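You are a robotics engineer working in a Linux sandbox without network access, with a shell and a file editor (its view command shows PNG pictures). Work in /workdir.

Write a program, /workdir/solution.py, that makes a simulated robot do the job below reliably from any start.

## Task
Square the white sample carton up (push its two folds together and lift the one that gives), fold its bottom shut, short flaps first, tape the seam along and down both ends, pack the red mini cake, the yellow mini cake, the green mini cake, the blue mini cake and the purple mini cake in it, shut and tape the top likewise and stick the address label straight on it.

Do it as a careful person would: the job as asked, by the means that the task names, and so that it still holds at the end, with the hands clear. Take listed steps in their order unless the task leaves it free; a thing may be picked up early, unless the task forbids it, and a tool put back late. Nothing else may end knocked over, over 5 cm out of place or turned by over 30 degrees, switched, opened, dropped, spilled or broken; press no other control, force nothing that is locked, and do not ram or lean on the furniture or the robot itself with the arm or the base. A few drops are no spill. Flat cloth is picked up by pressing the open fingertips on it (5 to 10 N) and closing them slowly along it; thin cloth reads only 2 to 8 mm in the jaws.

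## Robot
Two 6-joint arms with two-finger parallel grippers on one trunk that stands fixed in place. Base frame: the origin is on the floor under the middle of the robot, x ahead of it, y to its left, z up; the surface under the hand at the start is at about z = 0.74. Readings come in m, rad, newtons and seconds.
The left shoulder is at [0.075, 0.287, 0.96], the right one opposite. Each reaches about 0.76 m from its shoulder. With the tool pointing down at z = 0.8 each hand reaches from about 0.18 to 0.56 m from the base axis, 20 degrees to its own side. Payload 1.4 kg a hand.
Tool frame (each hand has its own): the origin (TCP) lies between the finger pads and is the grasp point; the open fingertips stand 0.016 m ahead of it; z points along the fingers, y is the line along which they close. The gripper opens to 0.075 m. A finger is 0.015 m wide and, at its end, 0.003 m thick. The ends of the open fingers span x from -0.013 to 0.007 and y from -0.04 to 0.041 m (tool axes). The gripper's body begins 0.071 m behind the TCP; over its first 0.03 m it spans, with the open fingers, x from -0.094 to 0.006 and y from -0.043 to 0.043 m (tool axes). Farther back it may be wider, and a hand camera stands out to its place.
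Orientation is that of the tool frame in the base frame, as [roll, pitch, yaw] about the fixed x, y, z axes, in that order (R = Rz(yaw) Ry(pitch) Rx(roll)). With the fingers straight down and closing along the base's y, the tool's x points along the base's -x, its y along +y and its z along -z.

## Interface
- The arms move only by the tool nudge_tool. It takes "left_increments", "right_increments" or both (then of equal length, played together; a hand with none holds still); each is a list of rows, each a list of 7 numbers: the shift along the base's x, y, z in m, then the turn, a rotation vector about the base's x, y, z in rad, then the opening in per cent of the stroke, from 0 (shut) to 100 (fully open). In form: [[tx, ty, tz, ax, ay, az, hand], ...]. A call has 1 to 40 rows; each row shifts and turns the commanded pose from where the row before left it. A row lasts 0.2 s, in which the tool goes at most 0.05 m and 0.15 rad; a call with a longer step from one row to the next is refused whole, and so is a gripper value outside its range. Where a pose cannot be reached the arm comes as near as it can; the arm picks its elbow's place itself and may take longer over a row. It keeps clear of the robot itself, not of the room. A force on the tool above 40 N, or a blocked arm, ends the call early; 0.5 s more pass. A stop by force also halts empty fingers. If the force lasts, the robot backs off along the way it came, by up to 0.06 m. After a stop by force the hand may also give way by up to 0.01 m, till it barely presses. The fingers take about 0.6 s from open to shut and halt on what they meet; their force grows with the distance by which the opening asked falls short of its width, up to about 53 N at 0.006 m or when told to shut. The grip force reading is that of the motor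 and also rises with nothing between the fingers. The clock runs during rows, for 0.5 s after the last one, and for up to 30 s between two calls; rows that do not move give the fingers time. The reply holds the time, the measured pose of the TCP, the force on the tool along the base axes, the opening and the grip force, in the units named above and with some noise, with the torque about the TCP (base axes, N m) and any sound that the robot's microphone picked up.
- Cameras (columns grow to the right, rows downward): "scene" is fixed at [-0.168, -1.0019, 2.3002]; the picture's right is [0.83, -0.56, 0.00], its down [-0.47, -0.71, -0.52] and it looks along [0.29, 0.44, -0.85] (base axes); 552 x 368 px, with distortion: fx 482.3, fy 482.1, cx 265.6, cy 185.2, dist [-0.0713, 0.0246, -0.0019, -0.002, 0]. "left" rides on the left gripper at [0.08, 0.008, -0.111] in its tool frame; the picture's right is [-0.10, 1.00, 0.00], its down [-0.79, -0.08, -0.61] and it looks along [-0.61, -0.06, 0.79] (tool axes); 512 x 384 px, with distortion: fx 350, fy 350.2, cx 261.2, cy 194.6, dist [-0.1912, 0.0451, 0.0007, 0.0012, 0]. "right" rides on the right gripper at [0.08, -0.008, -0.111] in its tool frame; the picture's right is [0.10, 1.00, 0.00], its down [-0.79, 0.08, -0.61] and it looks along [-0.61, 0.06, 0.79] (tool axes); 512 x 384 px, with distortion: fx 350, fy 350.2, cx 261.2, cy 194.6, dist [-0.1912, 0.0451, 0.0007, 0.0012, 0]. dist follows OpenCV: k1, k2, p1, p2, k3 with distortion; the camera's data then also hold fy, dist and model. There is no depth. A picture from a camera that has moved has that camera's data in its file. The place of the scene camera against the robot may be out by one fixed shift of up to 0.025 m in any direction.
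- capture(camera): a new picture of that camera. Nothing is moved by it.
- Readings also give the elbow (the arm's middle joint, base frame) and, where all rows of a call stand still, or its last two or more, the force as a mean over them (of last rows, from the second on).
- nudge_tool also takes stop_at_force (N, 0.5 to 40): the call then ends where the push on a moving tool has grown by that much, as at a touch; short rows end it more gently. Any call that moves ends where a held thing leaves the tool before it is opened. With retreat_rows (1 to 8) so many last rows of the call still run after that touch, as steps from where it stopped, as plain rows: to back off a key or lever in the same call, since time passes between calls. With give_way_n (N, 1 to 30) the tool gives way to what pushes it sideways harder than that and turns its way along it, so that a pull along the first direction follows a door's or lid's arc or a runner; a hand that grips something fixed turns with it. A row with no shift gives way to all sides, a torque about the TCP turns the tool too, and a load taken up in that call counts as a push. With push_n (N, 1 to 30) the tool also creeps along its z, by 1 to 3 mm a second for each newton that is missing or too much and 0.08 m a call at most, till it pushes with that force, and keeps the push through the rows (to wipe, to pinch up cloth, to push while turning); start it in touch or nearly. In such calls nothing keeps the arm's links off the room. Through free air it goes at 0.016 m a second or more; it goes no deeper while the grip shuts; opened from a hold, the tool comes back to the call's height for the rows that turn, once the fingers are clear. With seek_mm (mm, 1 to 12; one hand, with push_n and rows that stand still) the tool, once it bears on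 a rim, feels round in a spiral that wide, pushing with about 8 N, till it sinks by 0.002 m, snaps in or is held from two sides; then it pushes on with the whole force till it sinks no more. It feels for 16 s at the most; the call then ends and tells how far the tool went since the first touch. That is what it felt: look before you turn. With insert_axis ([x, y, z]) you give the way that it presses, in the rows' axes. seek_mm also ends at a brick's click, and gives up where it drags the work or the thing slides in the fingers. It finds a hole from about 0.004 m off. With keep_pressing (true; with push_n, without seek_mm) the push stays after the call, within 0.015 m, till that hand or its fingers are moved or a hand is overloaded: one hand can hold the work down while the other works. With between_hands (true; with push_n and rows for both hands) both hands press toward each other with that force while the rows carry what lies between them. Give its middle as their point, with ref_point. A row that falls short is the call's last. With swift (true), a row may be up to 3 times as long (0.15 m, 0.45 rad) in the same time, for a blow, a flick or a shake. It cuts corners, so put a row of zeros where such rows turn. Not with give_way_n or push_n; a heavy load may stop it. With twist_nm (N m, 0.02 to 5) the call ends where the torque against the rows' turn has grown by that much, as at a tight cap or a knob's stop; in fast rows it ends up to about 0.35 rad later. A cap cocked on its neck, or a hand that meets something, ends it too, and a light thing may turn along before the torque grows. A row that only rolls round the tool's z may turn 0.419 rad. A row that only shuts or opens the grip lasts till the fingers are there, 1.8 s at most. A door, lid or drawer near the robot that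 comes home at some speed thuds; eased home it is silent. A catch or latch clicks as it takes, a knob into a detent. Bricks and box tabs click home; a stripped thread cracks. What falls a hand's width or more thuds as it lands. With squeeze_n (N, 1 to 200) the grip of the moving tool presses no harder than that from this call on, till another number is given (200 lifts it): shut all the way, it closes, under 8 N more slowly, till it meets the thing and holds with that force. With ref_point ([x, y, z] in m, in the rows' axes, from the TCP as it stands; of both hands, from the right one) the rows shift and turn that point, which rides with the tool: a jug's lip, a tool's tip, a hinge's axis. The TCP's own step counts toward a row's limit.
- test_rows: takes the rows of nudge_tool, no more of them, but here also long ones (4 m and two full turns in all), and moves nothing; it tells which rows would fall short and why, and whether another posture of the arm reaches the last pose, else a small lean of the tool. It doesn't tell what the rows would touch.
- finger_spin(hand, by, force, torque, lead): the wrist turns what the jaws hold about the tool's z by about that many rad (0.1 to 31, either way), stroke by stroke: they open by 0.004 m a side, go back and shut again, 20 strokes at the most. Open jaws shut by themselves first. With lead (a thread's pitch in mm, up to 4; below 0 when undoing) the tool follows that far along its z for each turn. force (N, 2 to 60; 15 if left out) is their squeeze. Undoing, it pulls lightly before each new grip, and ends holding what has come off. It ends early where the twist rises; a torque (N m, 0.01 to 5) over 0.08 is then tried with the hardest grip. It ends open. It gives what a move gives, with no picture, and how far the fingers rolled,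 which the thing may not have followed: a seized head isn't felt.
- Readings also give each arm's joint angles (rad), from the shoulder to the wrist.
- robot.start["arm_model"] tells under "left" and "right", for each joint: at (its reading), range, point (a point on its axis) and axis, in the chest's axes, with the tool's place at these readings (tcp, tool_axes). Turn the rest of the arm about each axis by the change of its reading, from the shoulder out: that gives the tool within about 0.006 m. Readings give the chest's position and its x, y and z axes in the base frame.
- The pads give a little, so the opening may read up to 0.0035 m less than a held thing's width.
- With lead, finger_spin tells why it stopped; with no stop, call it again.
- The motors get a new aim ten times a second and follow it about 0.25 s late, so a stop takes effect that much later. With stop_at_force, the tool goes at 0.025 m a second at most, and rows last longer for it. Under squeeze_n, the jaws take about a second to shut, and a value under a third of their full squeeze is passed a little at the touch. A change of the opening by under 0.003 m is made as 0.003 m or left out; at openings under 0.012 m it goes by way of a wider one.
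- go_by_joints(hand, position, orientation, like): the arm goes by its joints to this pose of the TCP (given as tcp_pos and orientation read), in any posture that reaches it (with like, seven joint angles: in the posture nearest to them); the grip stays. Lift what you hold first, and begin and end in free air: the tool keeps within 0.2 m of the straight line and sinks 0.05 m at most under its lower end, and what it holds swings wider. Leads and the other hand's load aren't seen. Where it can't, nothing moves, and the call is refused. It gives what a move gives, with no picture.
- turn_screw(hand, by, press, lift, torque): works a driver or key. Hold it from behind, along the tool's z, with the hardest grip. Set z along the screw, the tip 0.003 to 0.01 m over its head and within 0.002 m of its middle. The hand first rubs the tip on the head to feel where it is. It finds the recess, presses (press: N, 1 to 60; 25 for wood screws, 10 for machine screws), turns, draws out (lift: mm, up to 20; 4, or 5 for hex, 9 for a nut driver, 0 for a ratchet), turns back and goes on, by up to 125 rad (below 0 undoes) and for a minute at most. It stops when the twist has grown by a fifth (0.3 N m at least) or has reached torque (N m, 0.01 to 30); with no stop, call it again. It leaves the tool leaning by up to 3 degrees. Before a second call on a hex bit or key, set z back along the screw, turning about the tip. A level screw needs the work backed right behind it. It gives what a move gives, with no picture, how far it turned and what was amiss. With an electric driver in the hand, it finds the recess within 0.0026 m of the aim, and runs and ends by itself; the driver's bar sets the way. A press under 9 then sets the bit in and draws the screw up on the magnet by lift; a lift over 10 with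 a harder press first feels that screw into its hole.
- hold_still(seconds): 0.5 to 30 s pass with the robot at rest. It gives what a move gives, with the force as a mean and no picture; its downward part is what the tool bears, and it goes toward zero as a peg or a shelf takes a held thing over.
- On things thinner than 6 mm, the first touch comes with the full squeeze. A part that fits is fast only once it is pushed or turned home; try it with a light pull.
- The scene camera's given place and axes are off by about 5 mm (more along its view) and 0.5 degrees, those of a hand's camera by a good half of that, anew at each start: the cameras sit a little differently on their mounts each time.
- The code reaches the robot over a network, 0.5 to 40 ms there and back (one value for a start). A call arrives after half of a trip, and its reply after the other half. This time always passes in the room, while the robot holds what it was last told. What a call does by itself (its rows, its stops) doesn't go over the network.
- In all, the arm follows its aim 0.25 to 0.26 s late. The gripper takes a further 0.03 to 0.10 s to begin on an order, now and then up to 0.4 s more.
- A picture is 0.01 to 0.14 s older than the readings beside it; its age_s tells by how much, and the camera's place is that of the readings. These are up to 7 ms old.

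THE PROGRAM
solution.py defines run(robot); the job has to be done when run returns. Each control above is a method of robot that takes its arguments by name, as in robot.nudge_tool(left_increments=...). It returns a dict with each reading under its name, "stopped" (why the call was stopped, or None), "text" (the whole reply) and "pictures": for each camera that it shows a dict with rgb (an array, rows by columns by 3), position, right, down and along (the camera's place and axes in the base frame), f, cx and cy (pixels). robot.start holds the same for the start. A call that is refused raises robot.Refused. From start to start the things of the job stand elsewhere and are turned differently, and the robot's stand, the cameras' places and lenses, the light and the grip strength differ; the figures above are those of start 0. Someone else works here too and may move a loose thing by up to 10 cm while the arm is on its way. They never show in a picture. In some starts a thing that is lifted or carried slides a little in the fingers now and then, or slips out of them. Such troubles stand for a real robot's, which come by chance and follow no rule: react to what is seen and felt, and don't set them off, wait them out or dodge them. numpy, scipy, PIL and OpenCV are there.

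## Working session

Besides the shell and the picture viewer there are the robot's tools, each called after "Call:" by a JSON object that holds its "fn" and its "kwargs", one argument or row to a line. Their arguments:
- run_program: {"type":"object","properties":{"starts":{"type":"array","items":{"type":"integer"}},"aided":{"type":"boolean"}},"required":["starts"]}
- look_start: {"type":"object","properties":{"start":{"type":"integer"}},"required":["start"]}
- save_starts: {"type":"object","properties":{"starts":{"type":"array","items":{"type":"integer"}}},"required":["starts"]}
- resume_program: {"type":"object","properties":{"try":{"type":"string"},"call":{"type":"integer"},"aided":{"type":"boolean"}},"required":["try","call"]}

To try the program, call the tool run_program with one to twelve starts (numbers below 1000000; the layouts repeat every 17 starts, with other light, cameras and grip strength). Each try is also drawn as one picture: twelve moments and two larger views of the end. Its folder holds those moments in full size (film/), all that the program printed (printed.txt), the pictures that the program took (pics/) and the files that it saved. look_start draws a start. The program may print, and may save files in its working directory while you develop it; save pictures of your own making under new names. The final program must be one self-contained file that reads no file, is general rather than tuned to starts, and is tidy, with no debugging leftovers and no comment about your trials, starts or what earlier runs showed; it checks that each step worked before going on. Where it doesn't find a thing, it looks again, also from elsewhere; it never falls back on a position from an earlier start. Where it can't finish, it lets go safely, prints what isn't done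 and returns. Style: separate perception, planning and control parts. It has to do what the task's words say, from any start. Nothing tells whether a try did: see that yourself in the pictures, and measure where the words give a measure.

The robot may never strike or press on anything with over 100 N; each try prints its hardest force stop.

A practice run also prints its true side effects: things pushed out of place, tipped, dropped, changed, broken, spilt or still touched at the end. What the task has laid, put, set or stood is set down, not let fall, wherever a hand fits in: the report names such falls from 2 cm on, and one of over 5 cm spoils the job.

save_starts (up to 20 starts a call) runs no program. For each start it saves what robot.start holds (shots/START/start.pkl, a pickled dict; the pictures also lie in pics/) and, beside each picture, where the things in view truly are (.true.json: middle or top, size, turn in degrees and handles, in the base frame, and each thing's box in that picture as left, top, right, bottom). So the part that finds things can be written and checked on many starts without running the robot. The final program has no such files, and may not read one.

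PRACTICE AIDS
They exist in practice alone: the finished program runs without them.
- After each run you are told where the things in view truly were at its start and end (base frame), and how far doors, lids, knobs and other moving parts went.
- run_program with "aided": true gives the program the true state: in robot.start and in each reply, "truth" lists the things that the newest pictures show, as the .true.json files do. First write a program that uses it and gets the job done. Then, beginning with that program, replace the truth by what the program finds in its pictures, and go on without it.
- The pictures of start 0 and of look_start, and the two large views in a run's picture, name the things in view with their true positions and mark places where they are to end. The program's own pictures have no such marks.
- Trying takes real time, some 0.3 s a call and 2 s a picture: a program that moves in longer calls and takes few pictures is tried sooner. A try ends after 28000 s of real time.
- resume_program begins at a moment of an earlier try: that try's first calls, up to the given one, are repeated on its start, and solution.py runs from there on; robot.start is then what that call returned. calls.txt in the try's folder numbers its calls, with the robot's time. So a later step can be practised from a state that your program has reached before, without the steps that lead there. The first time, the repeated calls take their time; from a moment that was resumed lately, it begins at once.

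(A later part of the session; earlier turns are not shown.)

```bash
cd /workdir/dev; cat planning.py
```

```text
from finders import *


# =====================================================================================
# Planning: clearances and paths
# =====================================================================================
def hand_balls(hand, opening):
    """Spheres that cover the gripper and its camera in the tool frame; the first four are the fingers' ends."""
    half = opening / 2
    fingers = [(x, side * (half + y), z, r) for x, y, z, r in (
        (-0.002, 0, 0.011, 0.005), (-0.004, 0, -0.004, 0.009), (-0.009, 0.001, -0.024, 0.014), (-0.008, 0.007, -0.052, 0.015),
        (-0.035, 0.007, -0.052, 0.015), (-0.06, 0.007, -0.066, 0.013)) for side in (-1, 1)]
    body = [(x, y, -0.088, 0.02) for x in (-0.012, -0.044, -0.076) for y in (-0.027, 0, 0.027)]
    camera = vec(0.08, 0.008 * SIDE[hand], -0.115)
    return np.vstack([fingers, body, balls((-0.044, 0, -0.125), (-0.044, 0, -0.18), 0.038, 3),
                      balls((0, 0, -0.112), camera, 0.008, 5)[:-1], np.r_[camera, 0.018]])


def arm_balls(model, postures, in_hand):
    """Centres (posture, sphere, xyz) and radii of the spheres of a hand and of its arm."""
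    s, q = -SIDE[model.hand], np.atleast_2d(postures) + model.zeros
    R = turns(2, s * q[:, 0])
    shoulder = arm_base(model.hand) + 0.02 * R[:, :, 0]
    R = R @ turns(1, q[:, 1])
    elbow = shoulder + 0.264 * R[:, :, 2]
    R = R @ turns(1, q[:, 2] - PI / 2)
    heel, knuckle = elbow + 0.06 * R[:, :, 2] + 0.06 * R[:, :, 0], elbow + R @ vec(0.245, 0, 0.06)
    R = R @ turns(1, q[:, 3])
    wrist = knuckle + 0.074 * R[:, :, 0]
    motor = wrist + 0.066 * R[:, :, 2]
    R = R @ turns(2, -s * (q[:, 4] - PI / 2)) @ turns(0, s * q[:, 5]) @ TOOL_AXES
    tool = wrist[:, None] + (in_hand[:, :3] + WRIST_TO_TCP) @ R.transpose(0, 2, 1)
    links = ([motor, (motor + knuckle) / 2] + list(np.linspace(knuckle, heel, 5)) + list(np.linspace(elbow, shoulder, 5)[:3]))
    radii = [0.04, 0.036] + [0.042] * 5 + [0.048] * 3
    return tf(model.base, np.concatenate([tool, np.stack(links, 1)], 1)), np.r_[in_hand[:, 3], radii]


def gaps(centres, radii, blocks):
    """For each posture, the least distance between its spheres and the blocks."""
    return np.min([(block.distance(centres) - radii).min(-1) for block in blocks], 0)


def gaps_between(a, b):
    """For each posture, the least distance between two sets of spheres."""
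    (A, ra), (B, rb) = a, b
    square = (A ** 2).sum(-1)[:, :, None] + (B ** 2).sum(-1)[:, None] - 2 * A @ B.transpose(0, 2, 1)
    return (np.sqrt(np.maximum(square, 0)) - ra[:, None] - rb).min((1, 2))


class Room:
    """Judges the postures of one arm among the obstacles and beside the other arm."""

    def __init__(self, model, in_hand, blocks, other=None):
        self.model, self.in_hand, self.blocks, self.other = model, in_hand, blocks, other

    def clearance(self, postures):
        centres, radii = own = arm_balls(self.model, postures, self.in_hand)
        column = np.tile(arm_base(self.model.hand) - vec(0, 0.07)[:, None] * EZ, (len(centres), 1, 1))
        root = np.concatenate([centres[:, -3:], column], 1), vec(0.06, 0.06, 0.06, 0.074, 0.055)
        count = len(self.in_hand)
        gap = np.min([gaps(*own, self.blocks), gaps_between((centres[:, :count], radii[:count]), root), wrist_reach(postures) - 0.08], 0)
        near = gaps(*own, TRUNK) < 0.06
        if near.any():  # the robot guards its trunk by the arm as it reads it
            as_read = arm_balls(ArmModel(self.model.hand), np.atleast_2d(postures)[near], self.in_hand)
            gap[near] = np.minimum(gap[near], gaps(*as_read, TRUNK) - 0.008)
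        return gap if self.other is None else np.minimum(gap, gaps_between(own, self.other))

    def route(self, start, goal, shunned):
        """Postures that lead from start to goal, if possible well wide of the robot itself and of the shunned blocks; or None."""
        def own(postures):
            return arm_balls(self.model, postures, self.in_hand)

        def to_other(postures):
            return gaps_between(own(postures), self.other)

        if to_other(goal)[0] < -0.008:
            return None
        rules = [(self.clearance, 0.025, 0.04), (Room(self.model, self.in_hand, TRUNK).clearance, 0.045, 0.06), (to_other, 0.05, 0.08)]
        rules += [(lambda q: gaps(*own(q), shunned), 0.05, 0.1)] * bool(shunned)
        return find_route(start, goal, rules, 80) or find_route(start, goal, rules[:1], 600)


def find_route(start, goal, rules, tries):
    """Postures that lead from start to goal by straight joint moves, or None.
    Each rule has a measure of clearance, how much of it is wanted, and how fast (m/rad) it has to grow from the ends on."""
    ends = np.array([start, goal])
    spares = [measure(ends) - 0.003 for measure, _, _ in rules]

    def free(a, b):
        q = np.linspace(a, b, int(np.abs(b - a).max() / 0.04) + 2)
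        from_ends = np.abs(q[:, None] - ends).max(-1)
        return all((measure(q) >= np.minimum(wanted, (spare + growth * from_ends).min(1))).all()
                   for (measure, wanted, growth), spare in zip(rules, spares))

    if free(start, goal):
        return [goal]
    random = np.random.default_rng(0)
    trees = [[start]], [[goal]]
    for k in range(tries):
        centre = start + (goal - start) * random.random() + vec(0, -0.25, -0.1, 0, 0, 0)
        target = np.clip(centre + random.normal(0, min(0.8, 0.2 + k / 200), 6), JOINT_LOW + 0.08, JOINT_HIGH - 0.08)
        target[2] = max(target[2], 0.7)
        reached = []
        for tree in trees:
            path = min(tree, key=lambda path: norm(path[-1] - target))
            for part in (1, 0.4):
                q = path[-1] + (target - path[-1]) * part
                if free(path[-1], q):
                    tree.append(path + [q])
                    reached += [tree[-1]] * (part == 1)
                    break
        if len(reached) == 2:
            path = reached[0] + reached[1][-2::-1]
            for _ in range(3):
                path = [q for a, b in zip(path, path[1:]) for q in (a, (a + b) / 2)] + [goal]
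                short, k = [start], 0
                while k < len(path) - 1:
                    k = next(j for j in range(len(path) - 1, k, -1) if j == k + 1 or free(path[k], path[j]))
                    short.append(path[k])
                path = short
            return path[1:]
    return None
```

```bash
cd /workdir/dev; sed -n 60,345p worker.py; sed -n 395,470p job.py; sed -n 495,550p job.py
```

```text
        self.arms.rest()
        self.seen = [Evidence(self.arms.look(hand), self.palettes[hand], self.arms.body(OTHER[hand]), on_wood) for hand in hands]
        return self.seen

    def view_from(self, hands, target, distance=0.42, sight=None):
        """Bring the hands' cameras to where they see the target."""
        def viewpoints(hands):
            poses = {}
            for hand in hands:
                poses[hand] = plan_view(self.arms, hand, target, SIGHT[hand] if sight is None else sight, distance, poses.get(OTHER[hand]))
            return poses

        try:
            self.arms.travel(viewpoints(hands), STROKE)
        except Failure:
            for hand in hands:
                self.arms.travel(viewpoints([hand]), STROKE)

    def look_for(self, name, thing):
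        """Search the whole table for a thing from more and more places; for a cake, which is small and may lie on its side, from all."""
        found, evidences, others = None, [], [other for key, other in self.things.items() if key not in (name, "table")]
        for hand, x, y in LOOKOUTS:
            with contextlib.suppress(Failure):
                self.park(OTHER[hand])
                self.view_from([hand], vec(x, y, TABLE_Z), 0.5, vec(x - 0.2, 0, -0.7))
                evidences += self.look([hand])
                found = name not in COLOURS and find_anywhere([thing], evidences, self.things["bench"], others)
            if found:
                break
        if name in COLOURS:
            found = find_anywhere([thing, thing.tilted(90)], evidences, self.things["bench"], others)
        confirm(found, "the %s is not to be found" % (name + " cake" * (name in COLOURS)))
        self.things[name] = found
        return found

    def known(self, name):
        """A thing as it was last seen; one that has been lost is looked for."""
        return self.things.get(name) or self.look_for(name, SOUGHT[name])

    def note_moved(self):
        """Take note of the loose things that the last look shows in new places. Returns whether there are any."""
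        moved_things = find_moved({name: self.things[name] for name in ("gun", *COLOURS) if name in self.things}, self.seen)
        self.things.update(moved_things)
        return bool(moved_things)

    def still_there(self, name, hand, tolerance):
        """Measure a thing anew from where the hand is. One that does not show is no longer known."""
        expected = self.things.pop(name)
        found = (find_cake if name in COLOURS else find)(expected, self.look([hand]))
        confirm(found, "the %s is gone from its place" % (name + " cake" * (name in COLOURS)))
        self.things[name] = found
        return separation(found, expected) < tolerance

    def see(self, name, hand, distance, sight=None):
        """Take a close look at a thing, and another if it has moved."""
        for _ in range(3):
            self.view_from([hand], self.known(name).middle, distance, sight)
            if self.still_there(name, hand, 0.04):
                break
        return self.things[name]

    def look_inside(self, x=0.0, y=0.05):
        self.arms.travel({"right": plan_view(self.arms, "right", self.carton.at(x, y, 0), -EZ)}, speed=0.16, turn=0.55)
        return self.look(["right"])

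    def see_fallen(self, name):
        """Look at a fallen cake from above; at one in the carton, where flaps may hide it, from several places."""
        cake = self.things[name]
        if self.carton.surrounds(cake):
            found = find_cake(cake, [self.look_inside(*spot)[0] for spot in ((-0.02, -0.07), (0.05, 0), (0, 0.07))])
            confirm(found, "the %s cake cannot be made out in the carton" % name)
            self.things[name] = found
        else:
            self.see(name, "left" if cake.middle[1] > -0.05 else "right", 0.36, -EZ)

    def see_carton(self, *guesses, hands=tuple(SIDE)):
        """Measure the carton anew, and note loose things that have moved. The given hands are free to move for a good view."""
        guesses, self.guesses = guesses or self.guesses or [self.carton], []
        for _ in range(3):
            self.things["carton"] = guesses[0]
            with contextlib.suppress(Cramped):
                self.view_from(hands, guesses[0].middle)
            self.look(SIDE, lambda points: np.abs(self.things["bench"].inside(points) - 0.25) < 0.25)
            self.things["carton"] = find_carton(guesses, self.seen)
            if likeness(self.carton, self.seen) < 0.6:
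                self.look_for("carton", guesses[0])
            elif norm(self.carton.middle - guesses[0].middle) < 0.05:
                break
            guesses = [self.carton]
        self.note_moved()
        return self.carton

    # ---- small motions -------------------------------------------------------------
    def park(self, *hands):
        away = [hand for hand in hands if np.abs(self.arms.posture(hand) - PARK[hand]).max() > 0.02]
        self.arms.travel({hand: PARK[hand] for hand in away})

    def move(self, paths, **options):
        stop = self.arms.follow(paths, **options)
        confirm(not stop, "an arm was stopped: %s" % stop)

    def go(self, hand, *path, **options):
        self.move({hand: path}, **options)

    def arrive(self, hand, T, **options):
        self.go(hand, T, **options)
        self.arms.settle({hand: T})

    def reach_down(self, hand, above, *path):
        """Lower a hand along an exact path."""
        self.arrive(hand, above, speed=0.1)
        self.arms.bias[hand] = (self.arms.aimed(hand) - above)[:3, 3]
        self.arms.track([{hand: [Step(T)]} for T in path], speed=0.06)

    def pinch(self, paths):
        """Hands come by the first pose of their paths to the second, and take a flap there."""
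        arms, poses = self.arms, {hand: path[1] for hand, path in paths.items()}
        arms.travel({hand: path[0] for hand, path in paths.items()}, PINCH_OPENING)
        self.move({hand: [T] for hand, T in poses.items()}, speed=0.08)
        arms.settle(poses, 0.003, 2)
        self.move({hand: [Step(arms.aimed(hand), opening=0)] for hand in poses}, rest=3)
        for hand in poses:
            confirm(0.0012 < arms.width(hand) < 0.009, "the %s hand has missed the flap" % hand)

    def withdraw(self, hand):
        """Open a hand and draw it back from whatever it touches."""
        arms, here = self.arms, self.arms.where(hand)
        arms.go(hand, here)
        arms.let_go(hand, min(STROKE, max(PINCH_OPENING, arms.width(hand) + 0.01)))
        for T in (raised(drawn_back(here, 0.04), 0.015), raised(drawn_back(here, 0.05), 0.08)):
            if arms.merits(hand, T, without=("carton",), alone=False) > 0:
                arms.go(hand, T)

    def recover(self):
        """After a trouble: stop pressing, put back what the hands still hold, draw them away and look at the carton."""
        arms = self.arms
        arms.follow({hand: [arms.where(hand)] for hand in self.loads or SIDE})
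        for hand in list(self.loads):
            if arms.width(hand) < self.loads[hand][1].THICKNESS:
                del self.loads[hand]
            elif self.loads[hand][0] in COLOURS:
                arms.go(hand, raised(arms.where(hand), max(0, TABLE_Z + 0.24 - arms.where(hand)[2, 3])))
        for hand in sorted(SIDE, key=lambda hand: hand not in self.loads):
            with contextlib.suppress(Failure):
                self.put_down(hand) if hand in self.loads else self.withdraw(hand)
        self.park(*(set(SIDE) - set(self.loads)))
        for hand in list(self.loads):
            self.put_down(hand)
        for hand in SIDE:
            arms.grip(hand, STROKE, 1, squeeze_n=200)
        if "carton" in self.things:
            self.see_carton(self.carton, *self.guesses)

    # ---- loose things --------------------------------------------------------------
    def lift(self, hand, name, grip, height, speed):
        """Raise the named thing, on which the hand has just closed."""
        thing = self.things.pop(name)
        self.loads[hand] = name, thing, grip
        self.arms.take(hand, carried(inv(grip), thing.BALLS), thing.MASS, tf(inv(grip), thing.CENTRE))
        self.go(hand, raised(thing.T @ grip, height), speed=speed)

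    def put_down(self, hand, T=None):
        """Set what the hand holds on the table, with the tool at T or else where it was taken."""
        arms, (name, thing, grip) = self.arms, self.loads[hand]
        T = thing.T @ grip if T is None else T
        arms.travel({hand: raised(T, 0.05)}, speed=0.14, turn=0.5)
        self.go(hand, raised(T, 0.015), speed=0.08)
        arms.settle({hand: raised(T, 0.015)}, 0.004, 1)
        self.go(hand, Step(raised(arms.aimed(hand), -0.016), -5 * thing.MASS * EZ, tf(inv(grip), thing.CENTRE)), speed=0.04)
        del self.loads[hand]
        self.things[name] = thing.moved_to(T @ inv(grip))
        arms.let_go(hand, min(STROKE, arms.width(hand) + 0.028))
        self.go(hand, raised(T, 0.06))
        arms.grip(hand, STROKE, 1, squeeze_n=200)

    def pick_cake(self, hand, name, tilt):
        """Take a cake with the given tilt of the tool."""
        arms, grips = self.arms, cake_grips([CAKE_TILTS[tilt]], CAKE_YAWS)
        for _ in range(3):
            cake = self.things[name]
            swing = np.abs(arms.model[hand].rough_joints(cake.T @ grips) - arms.posture(hand)).max(1)
            grip = best(grips, cake_merits(arms, hand, name, cake.T)[tilt], "take the %s cake" % name, 0.15, -0.005 * swing)
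            arms.travel({hand: raised(cake.T @ grip, 0.06)}, CAKE_OPENING)
            unmoved = self.still_there(name, hand, 0.015)
            confirm(not self.things[name].tilt, "the %s cake has tipped over" % name)
            if unmoved and not self.note_moved():
                break
        T = self.things[name].T @ grip
        self.go(hand, raised(T, 0.04), raised(T, 0.002), speed=0.08)
        self.lift_cake(hand, name, grip, 0.07)

    def lift_cake(self, hand, name, grip, height):
        """Close the hand gently on the cake between its fingers, and raise it."""
        arms, T = self.arms, self.things[name].T @ grip
        arms.settle({hand: T}, tries=1)
        confirm(arms.where(hand)[2, 3] < T[2, 3] + 0.012, "something is in the way beside the %s cake" % name)
        arms.settle({hand: T}, tries=2)
        arms.grip(hand, 0, 8, squeeze_n=3)
        confirm(0.044 < arms.width(hand) < 0.06, "the %s cake is not in the hand" % name)
        self.lift(hand, name, grip, height, 0.1)

    def move_cake(self, name, zone, tilts=None):
        """Set a cake on a free spot clear of the zone's points."""
        hand, tilt, there = plan_cake_move(self.arms, name, zone, tilts)
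        self.park(OTHER[hand])
        self.pick_cake(hand, name, tilt)
        self.put_down(hand, there)

    def stand_cake(self, name, zone):
        """Stand a cake that has tipped over or fallen into the carton upright on the table again, by up to a quarter turn at a time."""
        for _ in range(5):
            if not self.known(name).tilt and not self.carton.surrounds(self.things[name]):
                return
            self.see_fallen(name)
            hand, grip, there, resting = plan_righting(self.arms, name, zone)
            entry, *path = [raised(self.things[name].T @ grip, height) for height in (0.12, 0.05, 0.03, 0.002)]
            self.park(OTHER[hand])
            self.arms.travel({hand: entry}, TURNING_OPENING)
            self.reach_down(hand, *path)
            self.lift_cake(hand, name, grip, 0.12)
            self.loads[hand] = name, resting, inv(resting.T) @ there
            self.put_down(hand)
        raise Failure("the %s cake does not come to stand upright" % name)

    def check_seat(self, before, after, grip):
        """The taping grip has to be exact: compare the handle's outlines before and after the lift."""
        confirm(grip is not TAPING_GRIP or (before != after).sum() <= 0.3 * before.sum(), "the tape gun has slid in the fingers")

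    def take_gun(self, grip):
        def handle():
            return handle_outline(arms.where("right") @ inv(grip), *self.look(["right"]))

        arms = self.arms
        for _ in range(3):
            gun = self.see("gun", "right", 0.36)
            require(gun_merits(arms, gun, grip[None])[0], "take the tape gun")
            arms.travel({"right": raised(gun.T @ grip, 0.07)}, STROKE)
            if stays(gun, self.look(["right"])):
                break
        self.go("right", Step(raised(gun.T @ grip, 0.05), opening=0.05), gun.T @ grip, speed=0.08)
        arms.settle({"right": gun.T @ grip})
        arms.grip("right", 0, 5)
        confirm(0.017 < arms.width("right") < 0.031, "the tape gun is not in the hand")
        self.gun_home, before = self.gun_home or gun, handle()
        self.lift("right", "gun", grip, 0.05, 0.05)
        self.check_seat(before, handle(), grip)

    def move_gun(self, places, liking, taping=False):
        """Carry the gun to the best liked of the places that have room."""
        grip, place = plan_gun_move(self.arms, self.things["gun"], places, liking, taping)
        self.take_gun(grip)
        self.put_down("right", place.T @ grip)

    def stage_gun(self):
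        """Lay the gun so that the hand can take it for taping."""
        gun = self.known("gun")
        if gun_merits(self.arms, gun, TAPING_GRIP[None])[0] < 0.03:
            places = gun_places((22, 28, 34, 40))
            self.move_gun(places, [-separation(place, self.gun_home or gun) for place in places], True)

    def return_gun(self):
        """Lay the gun back where it was first taken."""
        home = self.gun_home
        if home and separation(self.known("gun"), home) > 0.02:
            nearer = unit((arm_base("right") - home.middle) * vec(1, 1, 0))
            self.move_gun([home.moved_to(shifted(home.T, shift * nearer)) for shift in (0, 0.012, 0.024)], (0, -1, -2))
            confirm(separation(self.see("gun", "right", 0.36), home) < 0.05, "the tape gun is not back in its place")

    def clear(self, zone):
        """Move the cakes and the gun away from the zone's points, and fetch cakes that the carton would hem in."""
        arms = self.arms
        pushed = [name for name in COLOURS if self.known(name) and clearance(arms, self.carton.points(19), [name]) < 0.003]
        for name in pushed:
            self.see(name, "left", 0.36)
        for name in COLOURS:
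            self.stand_cake(name, zone)
            if clearance(arms, zone, [name]) < 0.012 or hemmed_in(arms, name):
                self.move_cake(name, zone)
        gun = self.known("gun")
        if clearance(arms, zone, ["gun"]) < 0.012:
            places = [place for place in gun_places((0, 12, 24, 30, 36)) if min(block.distance(zone).min() for block in place.blocks()) > 0.02]
            self.move_gun(places, [0.2 * (gun_merits(arms, place, TAPING_GRIP[None])[0] > 0.06) - separation(place, gun) for place in places])
        self.put_down("right")
        self.see_carton()

    def is_taped(self):
        """Judge the tape by the last look at the carton."""
        return self.carton.shut and taped_share(self.carton, self.seen, -0.115, 0.115) > 0.85 and all(map(self.end_is_taped, SIDE))

    def end_is_taped(self, hand):
        """Whether the tape runs down the end wall on this hand's side. The hand takes a closer look if the last one does not show that."""
        carton, side = self.carton, -SIDE[hand]
        for sight in ((-side, 0.2, -0.2), (-side, 0.3, -0.6)):
            with contextlib.suppress(Failure):
                if taped_depth(carton, self.seen, side) < TAPED_DEPTH:
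                    self.view_from([hand], carton.at(side * END, 0, 0.02), 0.33, carton.T[:3, :3] @ sight)
                    self.look([hand])
        return taped_depth(carton, self.seen, side) >= TAPED_DEPTH

    # ---- cakes and label -----------------------------------------------------------
    def is_packed(self, name):
        """Whether a cake shows in the carton, in the last look or else from one of several places."""
        spots = (CAKE_SPOTS[COLOURS.index(name)][1:], (0.05, 0.05), (-0.02, -0.07))
        return holds(self.carton, name, self.seen) or any(holds(self.carton, name, self.look_inside(*spot)) for spot in spots)

    def fetch_cake(self, name, setting):
        """Take a cake from the table with the right hand; one that is out of its reach is brought nearer first.
        Returns the tilt of the grip, which is chosen with regard to the merits for setting the cake down."""
        def merits():
            return np.minimum(setting, cake_merits(self.arms, "right", name, self.things[name].T).max(1) + 0.04)

        self.stand_cake(name, self.carton.points())
        enough = min(0.09, setting.max() - 0.02)
        if merits().max() < enough:
            self.move_cake(name, self.carton.points(), setting > enough)
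        self.park("left")
        tilt = best(range(len(setting)), merits(), "pack the %s cake" % name, 0.2, -0.0002 * np.abs(CAKE_TILTS))
        self.pick_cake("right", name, tilt)
        return tilt

    def pack(self, name):
        """Set a cake down in the carton. One that has fallen in is taken out and packed anew; only at last is it left as it lies."""
        arms = self.arms
        if name not in self.things and self.is_packed(name):
            if name in self.packed:
                return
            self.things[name] = Cake(raised(self.carton.T, FLOOR), name)
        if self.retry > 3 and self.carton.surrounds(self.known(name)):
            del self.things[name]
            self.flaws.append("set down the %s cake, which has fallen into the carton" % name)
            return
        self.spread()
        paths, setting = plan_packing(arms, self.carton, COLOURS.index(name))
        entry, above, low, there, clear = paths[self.fetch_cake(name, setting)]
        self.still_in_place(self.look_inside())
        arms.travel({"right": entry}, speed=0.16, turn=0.55)
        self.reach_down("right", above, low, there, raised(there, -0.004))
        del self.loads["right"]
        arms.let_go("right", PACKING_OPENING)
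        self.packed.add(name)
        self.go("right", clear, entry, speed=0.1)
        arms.grip("right", STROKE, 1, squeeze_n=200)
        self.see_carton()
        confirm(self.is_packed(name), "the %s cake does not show in the carton" % name)

    def take_label(self):
        """Peel the label off its feeder by its free end, which the slanting fingers bend upward. Returns the tool's pose in the label's frame."""
        arms = self.arms
        self.known("feeder")
        self.drag_to_site(plan_labelling_site, TOP_SPOTS, 6)
        self.park("right")
        label = self.see("feeder", "left", 0.33).T
        confirm(shows_label(label, self.seen), "there is no label on the feeder")
        grip = best(LABEL_GRIPS, label_merits(arms, self.carton), "take the label", 0.15, -0.001 * np.arange(len(LABEL_GRIPS)))
        arms.travel({"left": shifted(label @ grip, -0.04 * label[:3, 0])}, 0.035)
        self.go("left", label @ grip, speed=0.04)
        pinch = raised(label @ grip, Feeder.OVERHANG * abs(grip[0, 1]))
        self.arrive("left", pinch, speed=0.04)
        self.go("left", label_on(carton, 0.05, 0.012, 12) @ grip, speed=0.02)
        self.go("left", label_on(carton, 0.07, 0.07, 20) @ grip)
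        self.go("right", dab, raised(dab, 0.05))

    def is_labelled(self):
        """Whether, in the last look at the carton, something hides the middle of its tape."""
        return taped_share(self.carton, self.seen, -0.055, 0.025) < 0.25

    def stick_label(self):
        """Lay the label along the seam and press it on from end to end."""
        self.see_carton()
        if not self.is_labelled():
            self.lay_label(self.take_label())
        self.park("left")
        for x in (0.028, -0.015, -0.055):
            dab = plan_press(self.arms, "right", self.carton, x, 0.04)
            self.arms.travel({"right": raised(dab, 0.04)}, 0.04)
            self.go("right", dab, Step(dab, -7 * EZ), dab, raised(dab, 0.04), speed=0.06)
        self.see_carton()
        confirm(self.is_labelled(), "the label does not show on the carton")

    # ---- the whole job -------------------------------------------------------------
    def steps(self):
        return [("find the things", self.survey), ("square the carton up", self.upend), ("fold and tape its bottom", self.close),
                ("turn it over", self.turn_over), *[("pack the %s cake" % name, functools.partial(self.pack, name)) for name in COLOURS],
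                ("shut and tape the top", self.close), ("stick the label on", self.stick_label)]

    def attempt(self, step, tries=6):
        """Take a step, again after each trouble, and with smaller margins where there is no room. Returns whether it worked.
        Whatever the trouble is, the hands let go and draw back."""
        self.arms.leeway = 0.0
        for self.retry in range(tries):
            try:
                step()
                return True
            except Exception as trouble:
                print("Trouble: %s." % trouble)
                self.arms.leeway += 0.03 * isinstance(trouble, Cramped)
            try:
                self.recover()
            except Exception as trouble:
                print("Trouble in drawing back: %s." % trouble)
        return False


def run(robot):
    job = Job(robot)
    left_to_do = [what for what, _ in itertools.dropwhile(lambda step: job.attempt(step[1]), job.steps())] + job.flaws
    for what, step in (("put the tape gun back", job.return_gun), ("draw the hands back", functools.partial(job.park, *SIDE))):
        if not job.attempt(step, 3):
            left_to_do.append(what)
    print("Not done: %s." % "; ".join(left_to_do) if left_to_do else "The carton is packed, taped and labelled.")
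```

```bash
cd /workdir/dev; cat x15.py | head -30; cat x12.py | head -30; grep -n "def merits" -A32 mover.py; grep -n "def require" -A8 *.py | head -20; grep -n "def track" -A45 control.py; grep -n "def blocks" -A22 things.py | sed -n 1,90p; grep -n "def spread" -A30 job.py
```

```text
from drive import *
def load(ck):
    class S: start=pickle.load(open(ck,'rb'))['reading']
    job=DevJob(S)
    class L: pass
    load_checkpoint(job,L,ck)
    for k in COLOURS:
        if k in job.things and not hasattr(job.things[k],'tilt'): job.things[k]=Cake(job.things[k].T,k)
    return job
if __name__=='__main__':
  for ck in ['/workdir/runs/114_start5007/ck_055_blue.pkl']+[sorted(glob.glob('/workdir/runs/096_start%d/ck_*_red.pkl'%s))[0] for s in (354,355,356,357)]:
    job=load(ck); arms=job.arms; TT=np.arange(-50,41,10); grips=cake_grips(TT,CAKE_YAWS).reshape(len(TT),-1,4,4); name='blue'
    others=[o for o in arms.things if o not in (name,'table')]
    spots=[on_table((x, y)) for x in np.arange(0.22, 0.62, 0.05) for y in np.arange(-0.6, 0.34, 0.05)]
    spots=[T for T in spots if arms.things["bench"].inside(T[:3, 3]) > 0.05 and clearance(arms, T[:3, 3] + np.outer((0.02, 0.075), EZ), others) > Cake.RADIUS + 0.022]
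    t0=time.time()
    for hand in SIDE:
        R=[]
        for T in spots:
            m=arms.merits(hand,[pose(r*EZ)@T@grips for r in (.008,.06,.12)],.066,(name,),ends=0).min(0)
            R.append((round(m.min(0).max(),2),T[:2,3].round(2).tolist(),15*m.min(0).argmax()))
        R.sort(reverse=True); print(ck[14:],hand,len(spots),sum(r[0]>.05 for r in R),R[:3],'%.1f'%(time.time()-t0))
from drive import *
def evid(f):
    d=pickle.load(open(f,'rb')); D=os.path.dirname(f); P=PAL.get(D) or PAL.setdefault(D,pickle.load(open(sorted(glob.glob(D+'/ck_*'))[0],'rb'))['job']['palettes'])
    return d,[Evidence(v,P[v.hand]) for v in d['views']]
PAL={}
def fits(c,ev):
    fs=[find(c.tilted(t),ev,turn=PI) for t in (0,45,90)]
    return fs,[f and round(1e3*float(agreement(f,ev,1.2)[0]),2) for f in fs]
if __name__=='__main__':
    for f in sorted(glob.glob('/workdir/runs/114*/see_*_inside.pkl'))[:6]:
        d,ev=evid(f); ct=d['expected']; c=Cake(raised(ct.T,FLOOR),'blue'); fs,a=fits(c,ev); x=find_cake(c,ev)
        print(a,x and (x.tilt,tf(inv(ct.T),x.middle),ct.T[:3,:3].T@x.T[:3,2],'%.2f'%likeness(x,ev)))
    R=[];t0=time.time()
    for f in sorted(glob.glob('/workdir/runs/0[89]*/see_*_cake.pkl'))[::int(sys.argv[1])]:
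        d,ev=evid(f); c=Cake(d['expected'].T,d['expected'].colour)
        if c.colour not in d['things']: continue
        fs,a=fits(c,ev); R.append((max(x or 0 for x in a[1:])/(a[0] or 1e-3),f[14:],a))
    R.sort(); print(len(R),time.time()-t0,np.percentile([r[0] for r in R],(50,90,97))); print(*R[-6:],sep='\n')
50:    def merits(self, hand, poses, opening=None, without=(), touched=(), alone=True, ends=2):
51-        """How roomy each pose is: the least of joint margin (rad) and clearance (dm).
52-        The fingers' ends count for nothing, and the hand may come close to the touched blocks."""
53-        poses = np.asarray(poses)
54-        postures = self.model[hand].rough_joints(poses.reshape(-1, 4, 4))
55-        merits = np.min([joint_margin(postures)] + [0.6 * np.abs(postures - q).max(1) - 0.04 for q in self.barred[hand]], 0)
56-        reached = merits > -0.05 - self.leeway
57-        if reached.any():
58-            room = self.room(hand, opening, without, alone)
59-            room.in_hand = room.in_hand[ends:]
60-            room_merits = 10 * room.clearance(postures[reached])
61-            if touched:
62-                room_merits = np.minimum(room_merits, 0.05 + 20 * gaps(*arm_balls(room.model, postures[reached], room.in_hand), touched))
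63-            merits[reached] = np.minimum(merits[reached], room_merits)
64-        return merits.reshape(poses.shape[:-2]) + self.leeway
65-
66-    def way(self, hand, target, opening):
67-        q = self.model[hand].joints_for(self.within_reach(hand, target)) if np.ndim(target) == 2 else target
68-        if joint_margin(q) < -0.1:
69-            raise Failure("a pose is beyond the reach of the %s arm" % hand)
70-        shunned = self.blocks(set(self.things) - {"carton"})
71-        return self.room(hand, max(self.goal[hand].opening, opening)).route(self.posture(hand), q, shunned)
72-
73-    def travel(self, targets, opening=None, **options):
74-        """Move hands to postures or poses, round whatever is in the way; both at once where they stay well apart."""
75-        opening = {hand: self.goal[hand].opening if opening is None else opening[hand] if isinstance(opening, dict) else opening for hand in targets}
76-        waiting = list(targets)
77-        while waiting:
78-            routes = {hand: route for hand in waiting for route in [self.way(hand, targets[hand], opening[hand])] if route}
79-            if not routes:
80-                stuck = OTHER[waiting[0]]
81-                if len(waiting) < 2 or norm(self.posture(stuck) - PARK[stuck]) < 0.01:
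82-                    raise Failure("the %s arm has no free way" % waiting[0])
dry.py:46:    def require(merit,what):
dry.py-47-        if merit<float(os.environ.get("LOW",.1)): low.append('%s %.2f'%(what,merit))
dry.py-48-    import search, plans
dry.py-49-    J.require=W.require=search.require=plans.require=require
dry.py-50-    Arms.where=lambda s,h: s.aimed(h) if h in s.goal else s.model[h].true_pose(s.joints(h))
dry.py-51-    Arms.width=lambda s,h: .022 if h in job.loads and job.loads[h][0]=='gun' else .05
dry.py-52-    if isinstance(what,str):
dry.py-53-        d=Dry(pickle.load(open(what,'rb'))['reading']); job=DryJob(d); load_checkpoint(job,d,what); d.T=dict(job.arms.aim)
dry.py-54-    else:
--
search.py:11:def require(merit, what):
search.py-12-    if merit < -0.04:
search.py-13-        raise Cramped("there is no room or reach to %s" % what)
search.py-14-
search.py-15-
search.py-16-def best(choices, merits, what, enough=0.3, liking=0.0):
search.py-17-    """The choice with the highest merit; among those with enough, the best liked."""
search.py-18-    k = int(np.argmax(np.minimum(merits, enough) + 0.01 * np.asarray(merits) + liking))
search.py-19-    require(merits[k], what)
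176:    def track(self, legs, free=np.eye(3), gain=0.6, meanwhile=None, sliding=False, **options):
177-        """Follow legs of steps, one leg a call, and make up along the free directions for where the tools fall short.
178-        Another hand may take plain steps meanwhile. If sliding, what is between the fingers may leave them."""
179-        for leg in legs:
180-            for hand in leg:
181-                self.bias[hand] = self.bias[hand] @ np.transpose(free) @ free
182-            paths = {**{hand: [step.shifted(self.bias[hand]) for step in steps] for hand, steps in leg.items()}, **(meanwhile or {})}
183-            stop = self.follow(paths, **options)
184-            if sliding and "left the tool" in str(stop):
185-                stop = self.follow(paths, **options)
186-            if stop:
187-                raise Failure("an arm was stopped: %s" % stop)
188-            for hand, steps in leg.items():
189-                short = tf(steps[-1].T, steps[-1].at) - tf(self.where(hand), steps[-1].at)
190-                self.bias[hand] = np.clip(self.bias[hand] + gain * (short @ np.transpose(free)) @ free, -0.03, 0.03)
87:    def blocks(self):
88-        return self
89-
90-
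91-TABLE = Solid([Block(np.eye(4), (-2, 2), (-2, 2), (0, TABLE_Z))])
92-TRUNK = Solid([Block(np.eye(4), (-0.3, 0.163), (-0.44, 0.44), (0.7, 0.863)), Block(np.eye(4), (-0.1, 0.04), (-0.055, 0.055), (0.8, 2))])
93-
94-
95-# ---- the things of the job ----------------------------------------------------------
96-LENGTH, WIDTH, HEIGHT, FLAP, CARD = 0.2435, 0.1735, 0.101, 0.086, 0.0035
97-SHORT_HEIGHT = HEIGHT - 2 * CARD
98-END, TOP, FLOOR = (LENGTH + CARD) / 2, (HEIGHT + CARD) / 2, (CARD - SHORT_HEIGHT) / 2
99-LEFT_FLAP, RIGHT_FLAP, NEAR_FLAP, FAR_FLAP = (1, 0, -1), (1, 0, 1), (1, 1, -1), (1, 1, 1)
100-LONG_FLAPS, SHORT_FLAPS = (NEAR_FLAP, FAR_FLAP), (LEFT_FLAP, RIGHT_FLAP)
101-FLAT = 88 * DEG
102-COLOURS = ("red", "yellow", "green", "blue", "purple")
103-
104-
105-class Thing:
106-    """Something on the table. Its blocks keep the arms away; its solids say how it looks.
107-    SIZE is its extent about its MIDDLE, and TURN how far it has to be turned either way to look for it."""
108-    MIDDLE, SIZE, TURN = vec(0, 0, 0), 0.1, PI
109-
--
190:    def blocks(self, without=(), without_walls=(), trim=0.0):
191-        blocks = []
192-        for key in self.flaps:
193-            half, height = (WIDTH, LENGTH)[key[1]] / 2 - trim, (SHORT_HEIGHT, HEIGHT)[key[1]]
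194-            if key[0] == 1 and key not in without_walls:
195-                blocks.append(Block(self.hinge(*key), (-CARD / 2, CARD / 2), (-half, half), (-height, 0), "white"))
196-            if key not in without:
197-                blocks.append(Block(self.flap(key), (-CARD / 2, CARD / 2), (2 * trim - half, half - 2 * trim), (trim, FLAP), "white"))
198-        return blocks
199-
200-    def solids(self):
201-        tape = [Film(self.T, (-END, END), (-0.012, 0.012), (TOP, TOP + 0.002), "tape")] if self.shut else []
202-        return self.blocks(trim=0.002) + tape
203-
204-    def points(self, count=7):
205-        """Points on the outlines of the walls and flaps."""
206-        outline = np.array([(0, y, z) for y in np.linspace(-1, 1, count) for z in (-1, 0, 1)])
207-        return np.concatenate([tf(block.T, outline * block.half) for block in self.blocks()])
208-
209-    def surrounds(self, thing):
210-        return (np.abs(tf(inv(self.T), thing.middle)) < vec(LENGTH, WIDTH, HEIGHT) / 2).all()
211-
212-
--
254:    def blocks(self):
255-        return [Block(self.T, (-0.158, -0.05), (0.0, 0.113), (-0.029, 0.029)), Block(self.T, (-0.06, 0.012), (-0.012, 0.04), (-0.029, 0.029)),
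256-                Block(self.T, (-0.295, -0.15), (0.021, 0.043), (-0.029, 0.017))]
257-
258-    def solids(self):
259-        axle = self.T @ pose(self.AXLE)
260-        return [Block(self.T, (-0.293, -0.166), (0.023, 0.043), (-0.016, 0.016), "red"),
261-                Drum(axle, 0.036, (0.02, 0.0235), "red"), Drum(axle, 0.054, (-0.025, 0.023), "brown")]
262-
263-
264-class GunNose(Gun):
265-    """The front of the gun as it shows from below: the tape on its way from the roll to the roller."""
266-    MIDDLE, SIZE = vec(-0.04, 0.01, 0), 0.065
267-
268-    def solids(self):
269-        tape = (-0.022, 0.026)
270-        return [Block(self.T, (-0.007, 0.013), (-0.015, 0.005), tape, "brown"), Drum(self.T @ pose(self.AXLE), 0.054, tape, "brown"),
271-                Block(self.T @ pose(R=rz(28 * DEG)), (-0.012, -0.011), (-0.006, 0.09), tape, "brown")]
272-
273-
274-class Cake(Thing):
275-    """A mini cake; its frame lies in the middle of its base. One that has tipped over has its y axis level."""
276-    RADIUS, HEIGHT, MIDDLE, SIZE = 0.0275, 0.04, vec(0, 0, 0.02), 0.06
--
297:    def blocks(self):
298-        return [Drum(self.T, self.RADIUS, (0, self.HEIGHT))]
299-
300-    def solids(self):
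301-        base = [Drum(self.T, 0.0255, (0.001, 0.01), self.colour)] if self.tilt else []
302-        return [Drum(self.T, 0.0255, (0.026, 0.037), self.colour), Drum(self.T, 0.008, (0.03, 0.0372), self.colour),
303-                Drum(self.T, 0.0272, (0.009, 0.027), "white")] + base
304-
305-
306-class Feeder(Thing):
307-    """The label feeder; its frame lies in the middle of the label, x from the free end inward."""
308-    LABEL, OVERHANG, HEIGHT, MIDDLE = vec(0.114, 0.076), 0.025, 0.075, vec(0.02, 0, -0.02)
309-
310:    def blocks(self):
311-        return [Block(self.T, (-0.033, 0.087), (-0.06, 0.06), (-self.HEIGHT, 0)), self.solids()[1]]
312-
313-    def solids(self):
314-        return [Block(self.T, (-0.026, 0.081), (-0.058, 0.058), (-self.HEIGHT, -0.001), "black"),
225:    def spread(self):
226-        """Slide the open carton to its site and bend its long flaps outward, clear of the short ones."""
227-        arms, site = self.arms, standing_site(self.arms, FOLDING_YAW)
228-        if self.carton.gapes and stands_at(self.carton, site, 0.025, 5 * DEG):
229-            return
230-        paths, merit, spread = plan_spread(arms, self.carton, site, -46 * DEG)
231-        if merit < 0:
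232-            self.slide_to(site)
233-            paths, merit, spread = plan_spread(arms, self.carton, site, -46 * DEG)
234-        require(merit, "spread the long flaps")
235-        self.pinch(paths)
236-        self.move({hand: [Step(T, -EZ) for T in path[2:5]] for hand, path in paths.items()}, speed=0.06)
237-        arms.rest(4)
238-        self.move({hand: [path[3], Step(path[3], opening=PINCH_OPENING)] for hand, path in paths.items()}, speed=0.08)
239-        self.move({hand: [path[5]] for hand, path in paths.items()})
240-        flaps = self.see_carton(spread).flaps
241-        confirm(max(flaps[key] for key in LONG_FLAPS) < -4 * DEG, "the long flaps do not stay spread")
242-
243-    def fold(self, hand, pinch, roll, press, holding=None):
244-        """Bend a flap and keep the fingertip on it. The other hand, if it is holding a flap down, leaves when this one takes over."""
245-        arms = self.arms
246-        self.pinch({hand: pinch})
247-        self.go(hand, *roll[:3], speed=0.07)
248-        if holding:
249-            self.leave_flap(OTHER[hand], holding)
250-            self.park(OTHER[hand])
251-        for steps, speed in ((roll[3:], 0.07), (press[:2], 0.018), (press[2:] + press[-1:], 0.07)):
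252-            arms.track([{hand: [step]} for step in steps], EZ[None], speed=speed)
253-
254-    def leave_flap(self, hand, steps):
255-        self.go(hand, steps[-2].T, raised(steps[2].T, 0.01), raised(steps[2].T, 0.06), speed=0.08)
```

```bash
cd /workdir/dev; cat drive.py | head -150; cat lab.py
```

```text
"""dev driver: truth-backed finders, checkpoints, dry world"""
import glob, time, copy
import job as J
from job import *
from lab import Lab, log, pickle, os, sys, traceback
from lab2 import true_carton
np.set_printoptions(precision=3,suppress=True,linewidth=200)
import worker as W
def relabel(c,guess):
    best=None
    for s in ((1,1,1),(1,-1,-1),(-1,1,-1),(-1,-1,1)):
        T=c.T@pose(R=np.diag(s).astype(float)); score=np.trace(T[:3,:3].T@guess.T[:3,:3])
        if best is None or score>best[0]: best=(score,Carton(T,{(e*s[2],a,d*s[a]):v for (e,a,d),v in c.flaps.items()},c.shear*s[2]))
    return best[1]
def truth_carton(truth):
    """frame with z toward the top end"""
    loc={'left':-EX,'right':EX,'front':EY,'back':-EY}
    shear=(90-truth.get('right wall',truth.get('left wall'))['now'])*DEG; best=None
    for sh in (shear,-shear):
        c=Carton(np.eye(4),None,sh); P=[];Q=[]
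        for k,t in truth.items():
            w=k.split()
            if k=='carton': P.append(c.hinge(1,1,1)[:3,3]*vec(1,1,0)); Q.append(t['centre'])
            elif w[-1]=='flap':
                key=(1 if w[1]=='top' else -1,int(w[0] in('front','back')),int(loc[w[0]].sum())); P.append(c.hinge(*key)[:3,3]); Q.append(t['pivot']); c.flaps[key]=t['now']*DEG
            elif w[-1]=='wall': P.append(c.hinge(1,int(w[0]=='back'),int(loc[w[0]].sum()))[:3,3]*vec(1,1,0)); Q.append(t['centre'])
        P,Q=np.array(P),np.array(Q); R,e=Rotation.align_vectors(Q-Q.mean(0),P-P.mean(0)); R=R.as_matrix(); c.T=pose(Q.mean(0)-R@P.mean(0),R)
        if best is None or e<best[0]: best=(e,c)
    return best[1],best[0]
def show(c):
    f=lambda e:' '.join('%d'%round(c.flaps[(e,)+k[1:]]/DEG) for k in (LEFT_FLAP,RIGHT_FLAP,NEAR_FLAP,FAR_FLAP))
    return 'at %s yaw %.1f z%s shear %.1f LRNF %s / %s'%(c.T[:3,3],azimuth(c.T[:3,0])/DEG,c.T[:3,2].round(2),c.shear/DEG,f(1),f(-1))
def err(t,x): return 'NONE' if x is None else '%.0f %.0f %.1f'%(*(x.middle-t.middle)[:2]*1000,difference(t.T,x.T)[5]/DEG*bool(x.TURN))
def cerr(t,c): return err(t,c)+' z%.0f sh%.1f fl '%((c.T-t.T)[2,3]*1000,(c.shear-t.shear)/DEG)+' '.join('%.0f'%((c.flaps[k]-t.flaps[k])/DEG) for k in SHORT_FLAPS+LONG_FLAPS)
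NAMES=['survey','upend','bottom','turn',*COLOURS,'top','label']
def true_thing(lab,name,near):
    if name=='gun': t=lab.truth['red tape gun']; return Gun.lying_at(t['centre'],t['yaw']*DEG)
    if name=='feeder': t=lab.truth['address label']; return Feeder(pose(t['centre'],rz((t['yaw']+90)*DEG)))
    if name in COLOURS: return Cake(on_table(min(lab.cakes if lab.n>60 else lab.all_cakes.values(),key=lambda t:norm(t['centre']-near.middle))['centre']),name)
    fresh={k:t for k,t in lab.truth.items() if t['n']>lab.n-2 or lab.n<60}
    c,e=truth_carton({**{k:t for k,t in lab.truth.items() if 'wall' in k and not any('wall' in f for f in fresh)},**fresh})
    for k,t in lab.truth.items():
        w=k.split()
        if w[-1]=='flap': c.flaps[(1 if w[1]=='top' else -1,int(w[0] in('front','back')),1 if w[0] in('right','front') else -1)]=t['now']*DEG
    return relabel(c,near)
class Stop(BaseException): pass
class DevJob(Job):
    stage=0; troubles=0; limit=99
    def true(s,name,near):
        try: return true_thing(s.arms.robot,name,near)
        except Exception: return None
    def keep(s,kind,**k):
        a=s.arms; pickle.dump(dict(kind=kind,views=k.pop('views',None) or [e.view for e in s.seen],n=a.robot.n,arms=[a.spheres(h,a.where(h)) for h in SIDE],things=dict(s.things),**k),open('see_%03d_%s.pkl'%(a.robot.n,kind),'wb'))
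    def survey(s):
        def cal(views):
            m=calibrate(views); s.views=views; log('MISFIT %.2f'%m[1]); return m
        W.calibrate=cal; super().survey(); true={k:s.true(k,s.things[k]) for k in SOUGHT}
        s.keep('things',views=s.__dict__.pop('views'),true={**s.things,**true})
        log('FOUND',*['%s %s [%s]'%(k,s.things[k].middle[:2].round(2),true[k] and err(true[k],s.things[k])) for k in SOUGHT])
    def see_carton(s,*g,**k):
        guesses=g or s.guesses or [s.carton]; before=dict(s.things); c=super().see_carton(*g,**k); t=s.true('carton',c)
        log('SEE',s.arms.robot.n,sys._getframe(1).f_code.co_name,show(c),'off',err(guesses[0],c),'like %.2f'%likeness(c,s.seen),'ERR',t and cerr(t,c))
        for n in ('gun',*COLOURS):
            if s.things.get(n) is not before.get(n): log('MOVED',n,err(before[n],s.things[n]))
        s.keep('carton',expected=guesses[0],guesses=guesses,true=t or c)
        if not k: checkpoint(s)
        return c
    def still_there(s,name,hand,*a,**k):
        e=s.things[name]
        try: return super().still_there(name,hand,*a,**k)
        finally:
            x=s.things.get(name); t=s.true(name,x or e); log('THING',s.arms.robot.n,name,'off',err(e,x),'like %.2f'%likeness(x or e,s.seen),'ERR',t and err(t,x)); s.keep(name if name not in COLOURS else 'cake',expected=e,true=t or x)
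    def sight_gun(s):
        g=None
        try: g=super().sight_gun(); return g
        finally:
            G=Gun(s.arms.where('right')@inv(TAPING_GRIP)); c=s.carton; t=s.true('carton',c); tg=dict(s.arms.robot.truth.get('red tape gun',{})); s.keep('sight',expected=G,true=t,gun=tg)
            from gtrue import true_gun
            N=g is not None and GunNose(s.arms.where('right')@inv(g))
            log('SIGHT',s.arms.robot.n,N and (inv(G.T)@N.T)[:3,3]*1000,N and 'like %.2f'%likeness(N,s.seen,.3),'true',tg and t and (inv(G.T)@c.T@inv(t.T)@true_gun(G.T,tg))[:3,3]*1000,'gap %.3f'%np.ptp(c.gap))
    def hold_long_flaps(s):
        try: super().hold_long_flaps()
        finally: log('HOLD %.1f'%(1000*(s.arms.where('left')-s.arms.aimed('left'))[2,3]))
    def tape(s,grip):
        a=s.arms; old=a.track; out=[]
        def tr(legs,*x,**k):
            old(legs,*x,**k); st=legs[0]['right'][0]
            if norm(st.wrench[:3])>3: out.append('%d'%(1000*(tf(a.where('right'),st.at)-tf(st.T,st.at))@unit(st.wrench[:3])))
        a.track=tr
        try: super().tape(grip)
        finally: a.__dict__.pop('track',0); log('BEYOND',*out)
    def look_inside(s,*a):
        ev=super().look_inside(*a); c=s.carton; s.keep('inside',expected=c,true=c)
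        log('INSIDE',s.arms.robot.n,a,'fit %.2f'%edge_fit(c,ev)); return ev
    def lift(s,hand,name,*a):
        if name=='gun': log('STAYS %.2f'%likeness(s.things[name],s.seen,.05)); s.keep('near',expected=s.things[name],true=s.things[name])
        log('LIFT',s.arms.robot.n,hand,name,'width %.4f'%s.arms.width(hand)); super().lift(hand,name,*a)
    def check_seat(s,a,b,g):
        log('SEAT',s.arms.robot.n,g is TAPING_GRIP,a.sum(),b.sum(),'%.2f'%((a!=b).sum()/max(1,a.sum()))); super().check_seat(a,b,g)
    def is_taped(s):
        if not s.carton.shut: return False
        a=taped_share(s.carton,s.seen,-.115,.115),taped_depth(s.carton,s.seen,-1); r=super().is_taped()
        log('TAPE %.2f %.3f'%a,'%.3f'%taped_depth(s.carton,s.seen,1),r); s.keep('tape',expected=s.carton,true=s.carton); return r
    def recover(s):
        log('RECOVER',s.arms.robot.n)
        try: super().recover()
        except Exception: log(traceback.format_exc()); raise
    def attempt(s,step,tries=6):
        def f():
            try: step()
            except Exception as e:
                log('TROUBLE',s.arms.robot.n,e,'<',*[x.name+':%d'%x.lineno for x in traceback.extract_tb(e.__traceback__)[1:]]); s.arms.robot.capture(camera='scene'); s.troubles+=1
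                if s.troubles>s.limit: raise Stop
                raise
        return super().attempt(f,tries)
def checkpoint(job):
    a=job.arms; lab=a.robot; d={k:v for k,v in a.__dict__.items() if k not in('robot','reading','track')}
    for f in glob.glob('ck_%03d_*'%lab.n): os.remove(f)
    pickle.dump(dict(arms=d,job={k:v for k,v in job.__dict__.items() if k not in('arms','things','seen','troubles','limit')},n=lab.n,truth=lab.truth,cakes=lab.cakes,all_cakes=lab.all_cakes,
        reading={k:v for k,v in a.reading.items() if k!='pictures'}),open('ck_%03d_%s.pkl'%(lab.n,(NAMES+['end'])[job.stage]),'wb'))
def load_checkpoint(job,lab,f):
    d=pickle.load(open(f,'rb')); job.arms.__dict__.update(d["arms"]); job.arms.reading=d['reading']; job.things=job.arms.things; job.__dict__.update(d['job'])
    lab.n,lab.truth,lab.cakes,lab.all_cakes=d['n'],d['truth'],d['cakes'],d['all_cakes']
def run(robot,ck=None,until=None,limit=5):
    lab=Lab(robot); t0=time.time()
    if ck:
        class S: start=pickle.load(open(ck,'rb'))['reading']
        job=DevJob(S); job.arms.robot=lab; load_checkpoint(job,lab,ck); job.look(SIDE)
    else: job=DevJob(lab)
    job.limit=limit; steps=job.steps(); last=NAMES.index(until)+1 if until else len(steps)
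    try:
        while job.stage<last and job.attempt(steps[job.stage][1]):
            log('DONE',lab.n,NAMES[job.stage],'t=%.0f real=%.0f cpu=%.0f'%(job.arms.reading['time'],time.time()-t0,time.process_time())); job.stage+=1; checkpoint(job)
        if job.stage==len(steps): job.attempt(job.return_gun,3); job.park(*SIDE)
        print('reached',(NAMES+['end'])[job.stage])
    except (Exception,Stop) as e:
        isinstance(e,Stop) or log(traceback.format_exc()); print('FAILED',lab.n,NAMES[min(job.stage,10)],repr(e))
"""dev harness: recording, truth, checkpoints"""
import pickle, json, os, sys, traceback
from survey import *
from rec import Rec, rundir, load
np.set_printoptions(precision=3,suppress=True,linewidth=200)
LOG=[None]
def log(*a):
    if LOG[0] is None: LOG[0]=open('log.txt','w')
    print(*a,file=LOG[0],flush=True)
class Lab(Rec):
    def __init__(s,robot):
        s.truth={}; s.cakes=[]; s.all_cakes={}; super().__init__(robot)
    def dump(s,name,kw,r):
        super().dump(name,kw,r)
        for l in r.get('text','').split('\n'):
            if l and not l.startswith(('left_','right_','time','chest','taken','stops so far')) and 'joints allow' not in l: log('TEXT',s.n,l)
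        ck=[t for t in r.get('truth',[]) if t['name']=='mini cake']
        if ck: s.cakes=ck
        s.all_cakes.update({tuple(np.round(t['centre'],2)):t for t in ck})
        for t in r.get('truth',[]): t['n']=s.n
        if r.get('heard'): log('HEARD',s.n,r['heard'])
        s.now={t['name'].replace('white sample ','').replace('carton ',''):t for t in r.get('truth',[])}
        s.truth.update(s.now)
    def angles(s):
        return ' '.join('%s=%.1f'%(''.join(w[0] if w!='back' else 'k' for w in k.split()),t['now']) for k,t in sorted(s.now.items()) if 'now' in t and (t['now']!=0 or 'wall' in k))
    def state(s):
        c=s.now.get('carton',{})
        return '[%d] %s %s yaw %s tilt %s'%(s.n,s.angles(),c.get('centre'),c.get('yaw'),c.get('tilt'))
def save(name,arms,**extra):
    r=arms.robot
    pickle.dump(dict(n=r.n,model=arms.model,aim=arms.aim,goal=arms.goal,truth=r.truth,cakes=r.cakes,reading={k:v for k,v in arms.reading.items() if k!='pictures'},extra=extra),open('ck_%s.pkl'%name,'wb'))
    print('ck',name,r.n); log('ck',name,r.n)
def restore(robot,run,name):
    r=Lab(robot)
    if name=='survey':
        a=Arms(r); v,sc,m=pickle.load(open(rundir(run)+'/survey.pkl','rb')); a.aim={h:forward(h,PARK[h]) for h in SIDE}; a.adopt(m); r.n=51
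        for _,_,_,x in load(run)[:53]:
            r.truth.update({t['name'].replace('white sample ','').replace('carton ',''):t for t in x.get('truth',[])})
        return r,a,{}
    d=pickle.load(open(rundir(run)+'/ck_%s.pkl'%name,'rb'))
    class Stub: start=d['reading']
    a=Arms(Stub); a.robot=r; a.model,a.aim,a.goal=d['model'],d['aim'],d['goal']; r.n=d['n']; r.truth={**d['truth'],**r.truth}; r.cakes=d['cakes']
    return r,a,d['extra']
def tip(T): return tf(T,TIP)
def camera_pose(arms,hand,eye,target,up):
    """tool pose that puts the camera at eye looking at target"""
    s=SIDE[hand]; C=pose((.08,.008*s,-.111),frame(vec(-.61,-.06*s,.79),x=vec(-.1*s,1,0)))
    return pose(eye,frame(np.asarray(target)-eye,y=up))@inv(C)
def aim_camera(arms,hand,eye,target):
    c=[camera_pose(arms,hand,np.asarray(eye,float),np.asarray(target,float),expm(unit(np.asarray(target)-eye)*a)@vec(.3,.2,1)) for a in np.arange(0,6.28,.2)]
    T=max(c,key=arms.model[hand].margin); return T,arms.model[hand].margin(T)
def shot(arms,hand,eye,target,views):
    T,m=aim_camera(arms,hand,eye,target)
    if m<.02: log('no view',eye,m); return
    arms.jump(hand,arms.model[hand].joints_for(T)); arms.rest(); views.append(arms.look(hand)); pickle.dump(views,open('views.pkl','wb'))
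```

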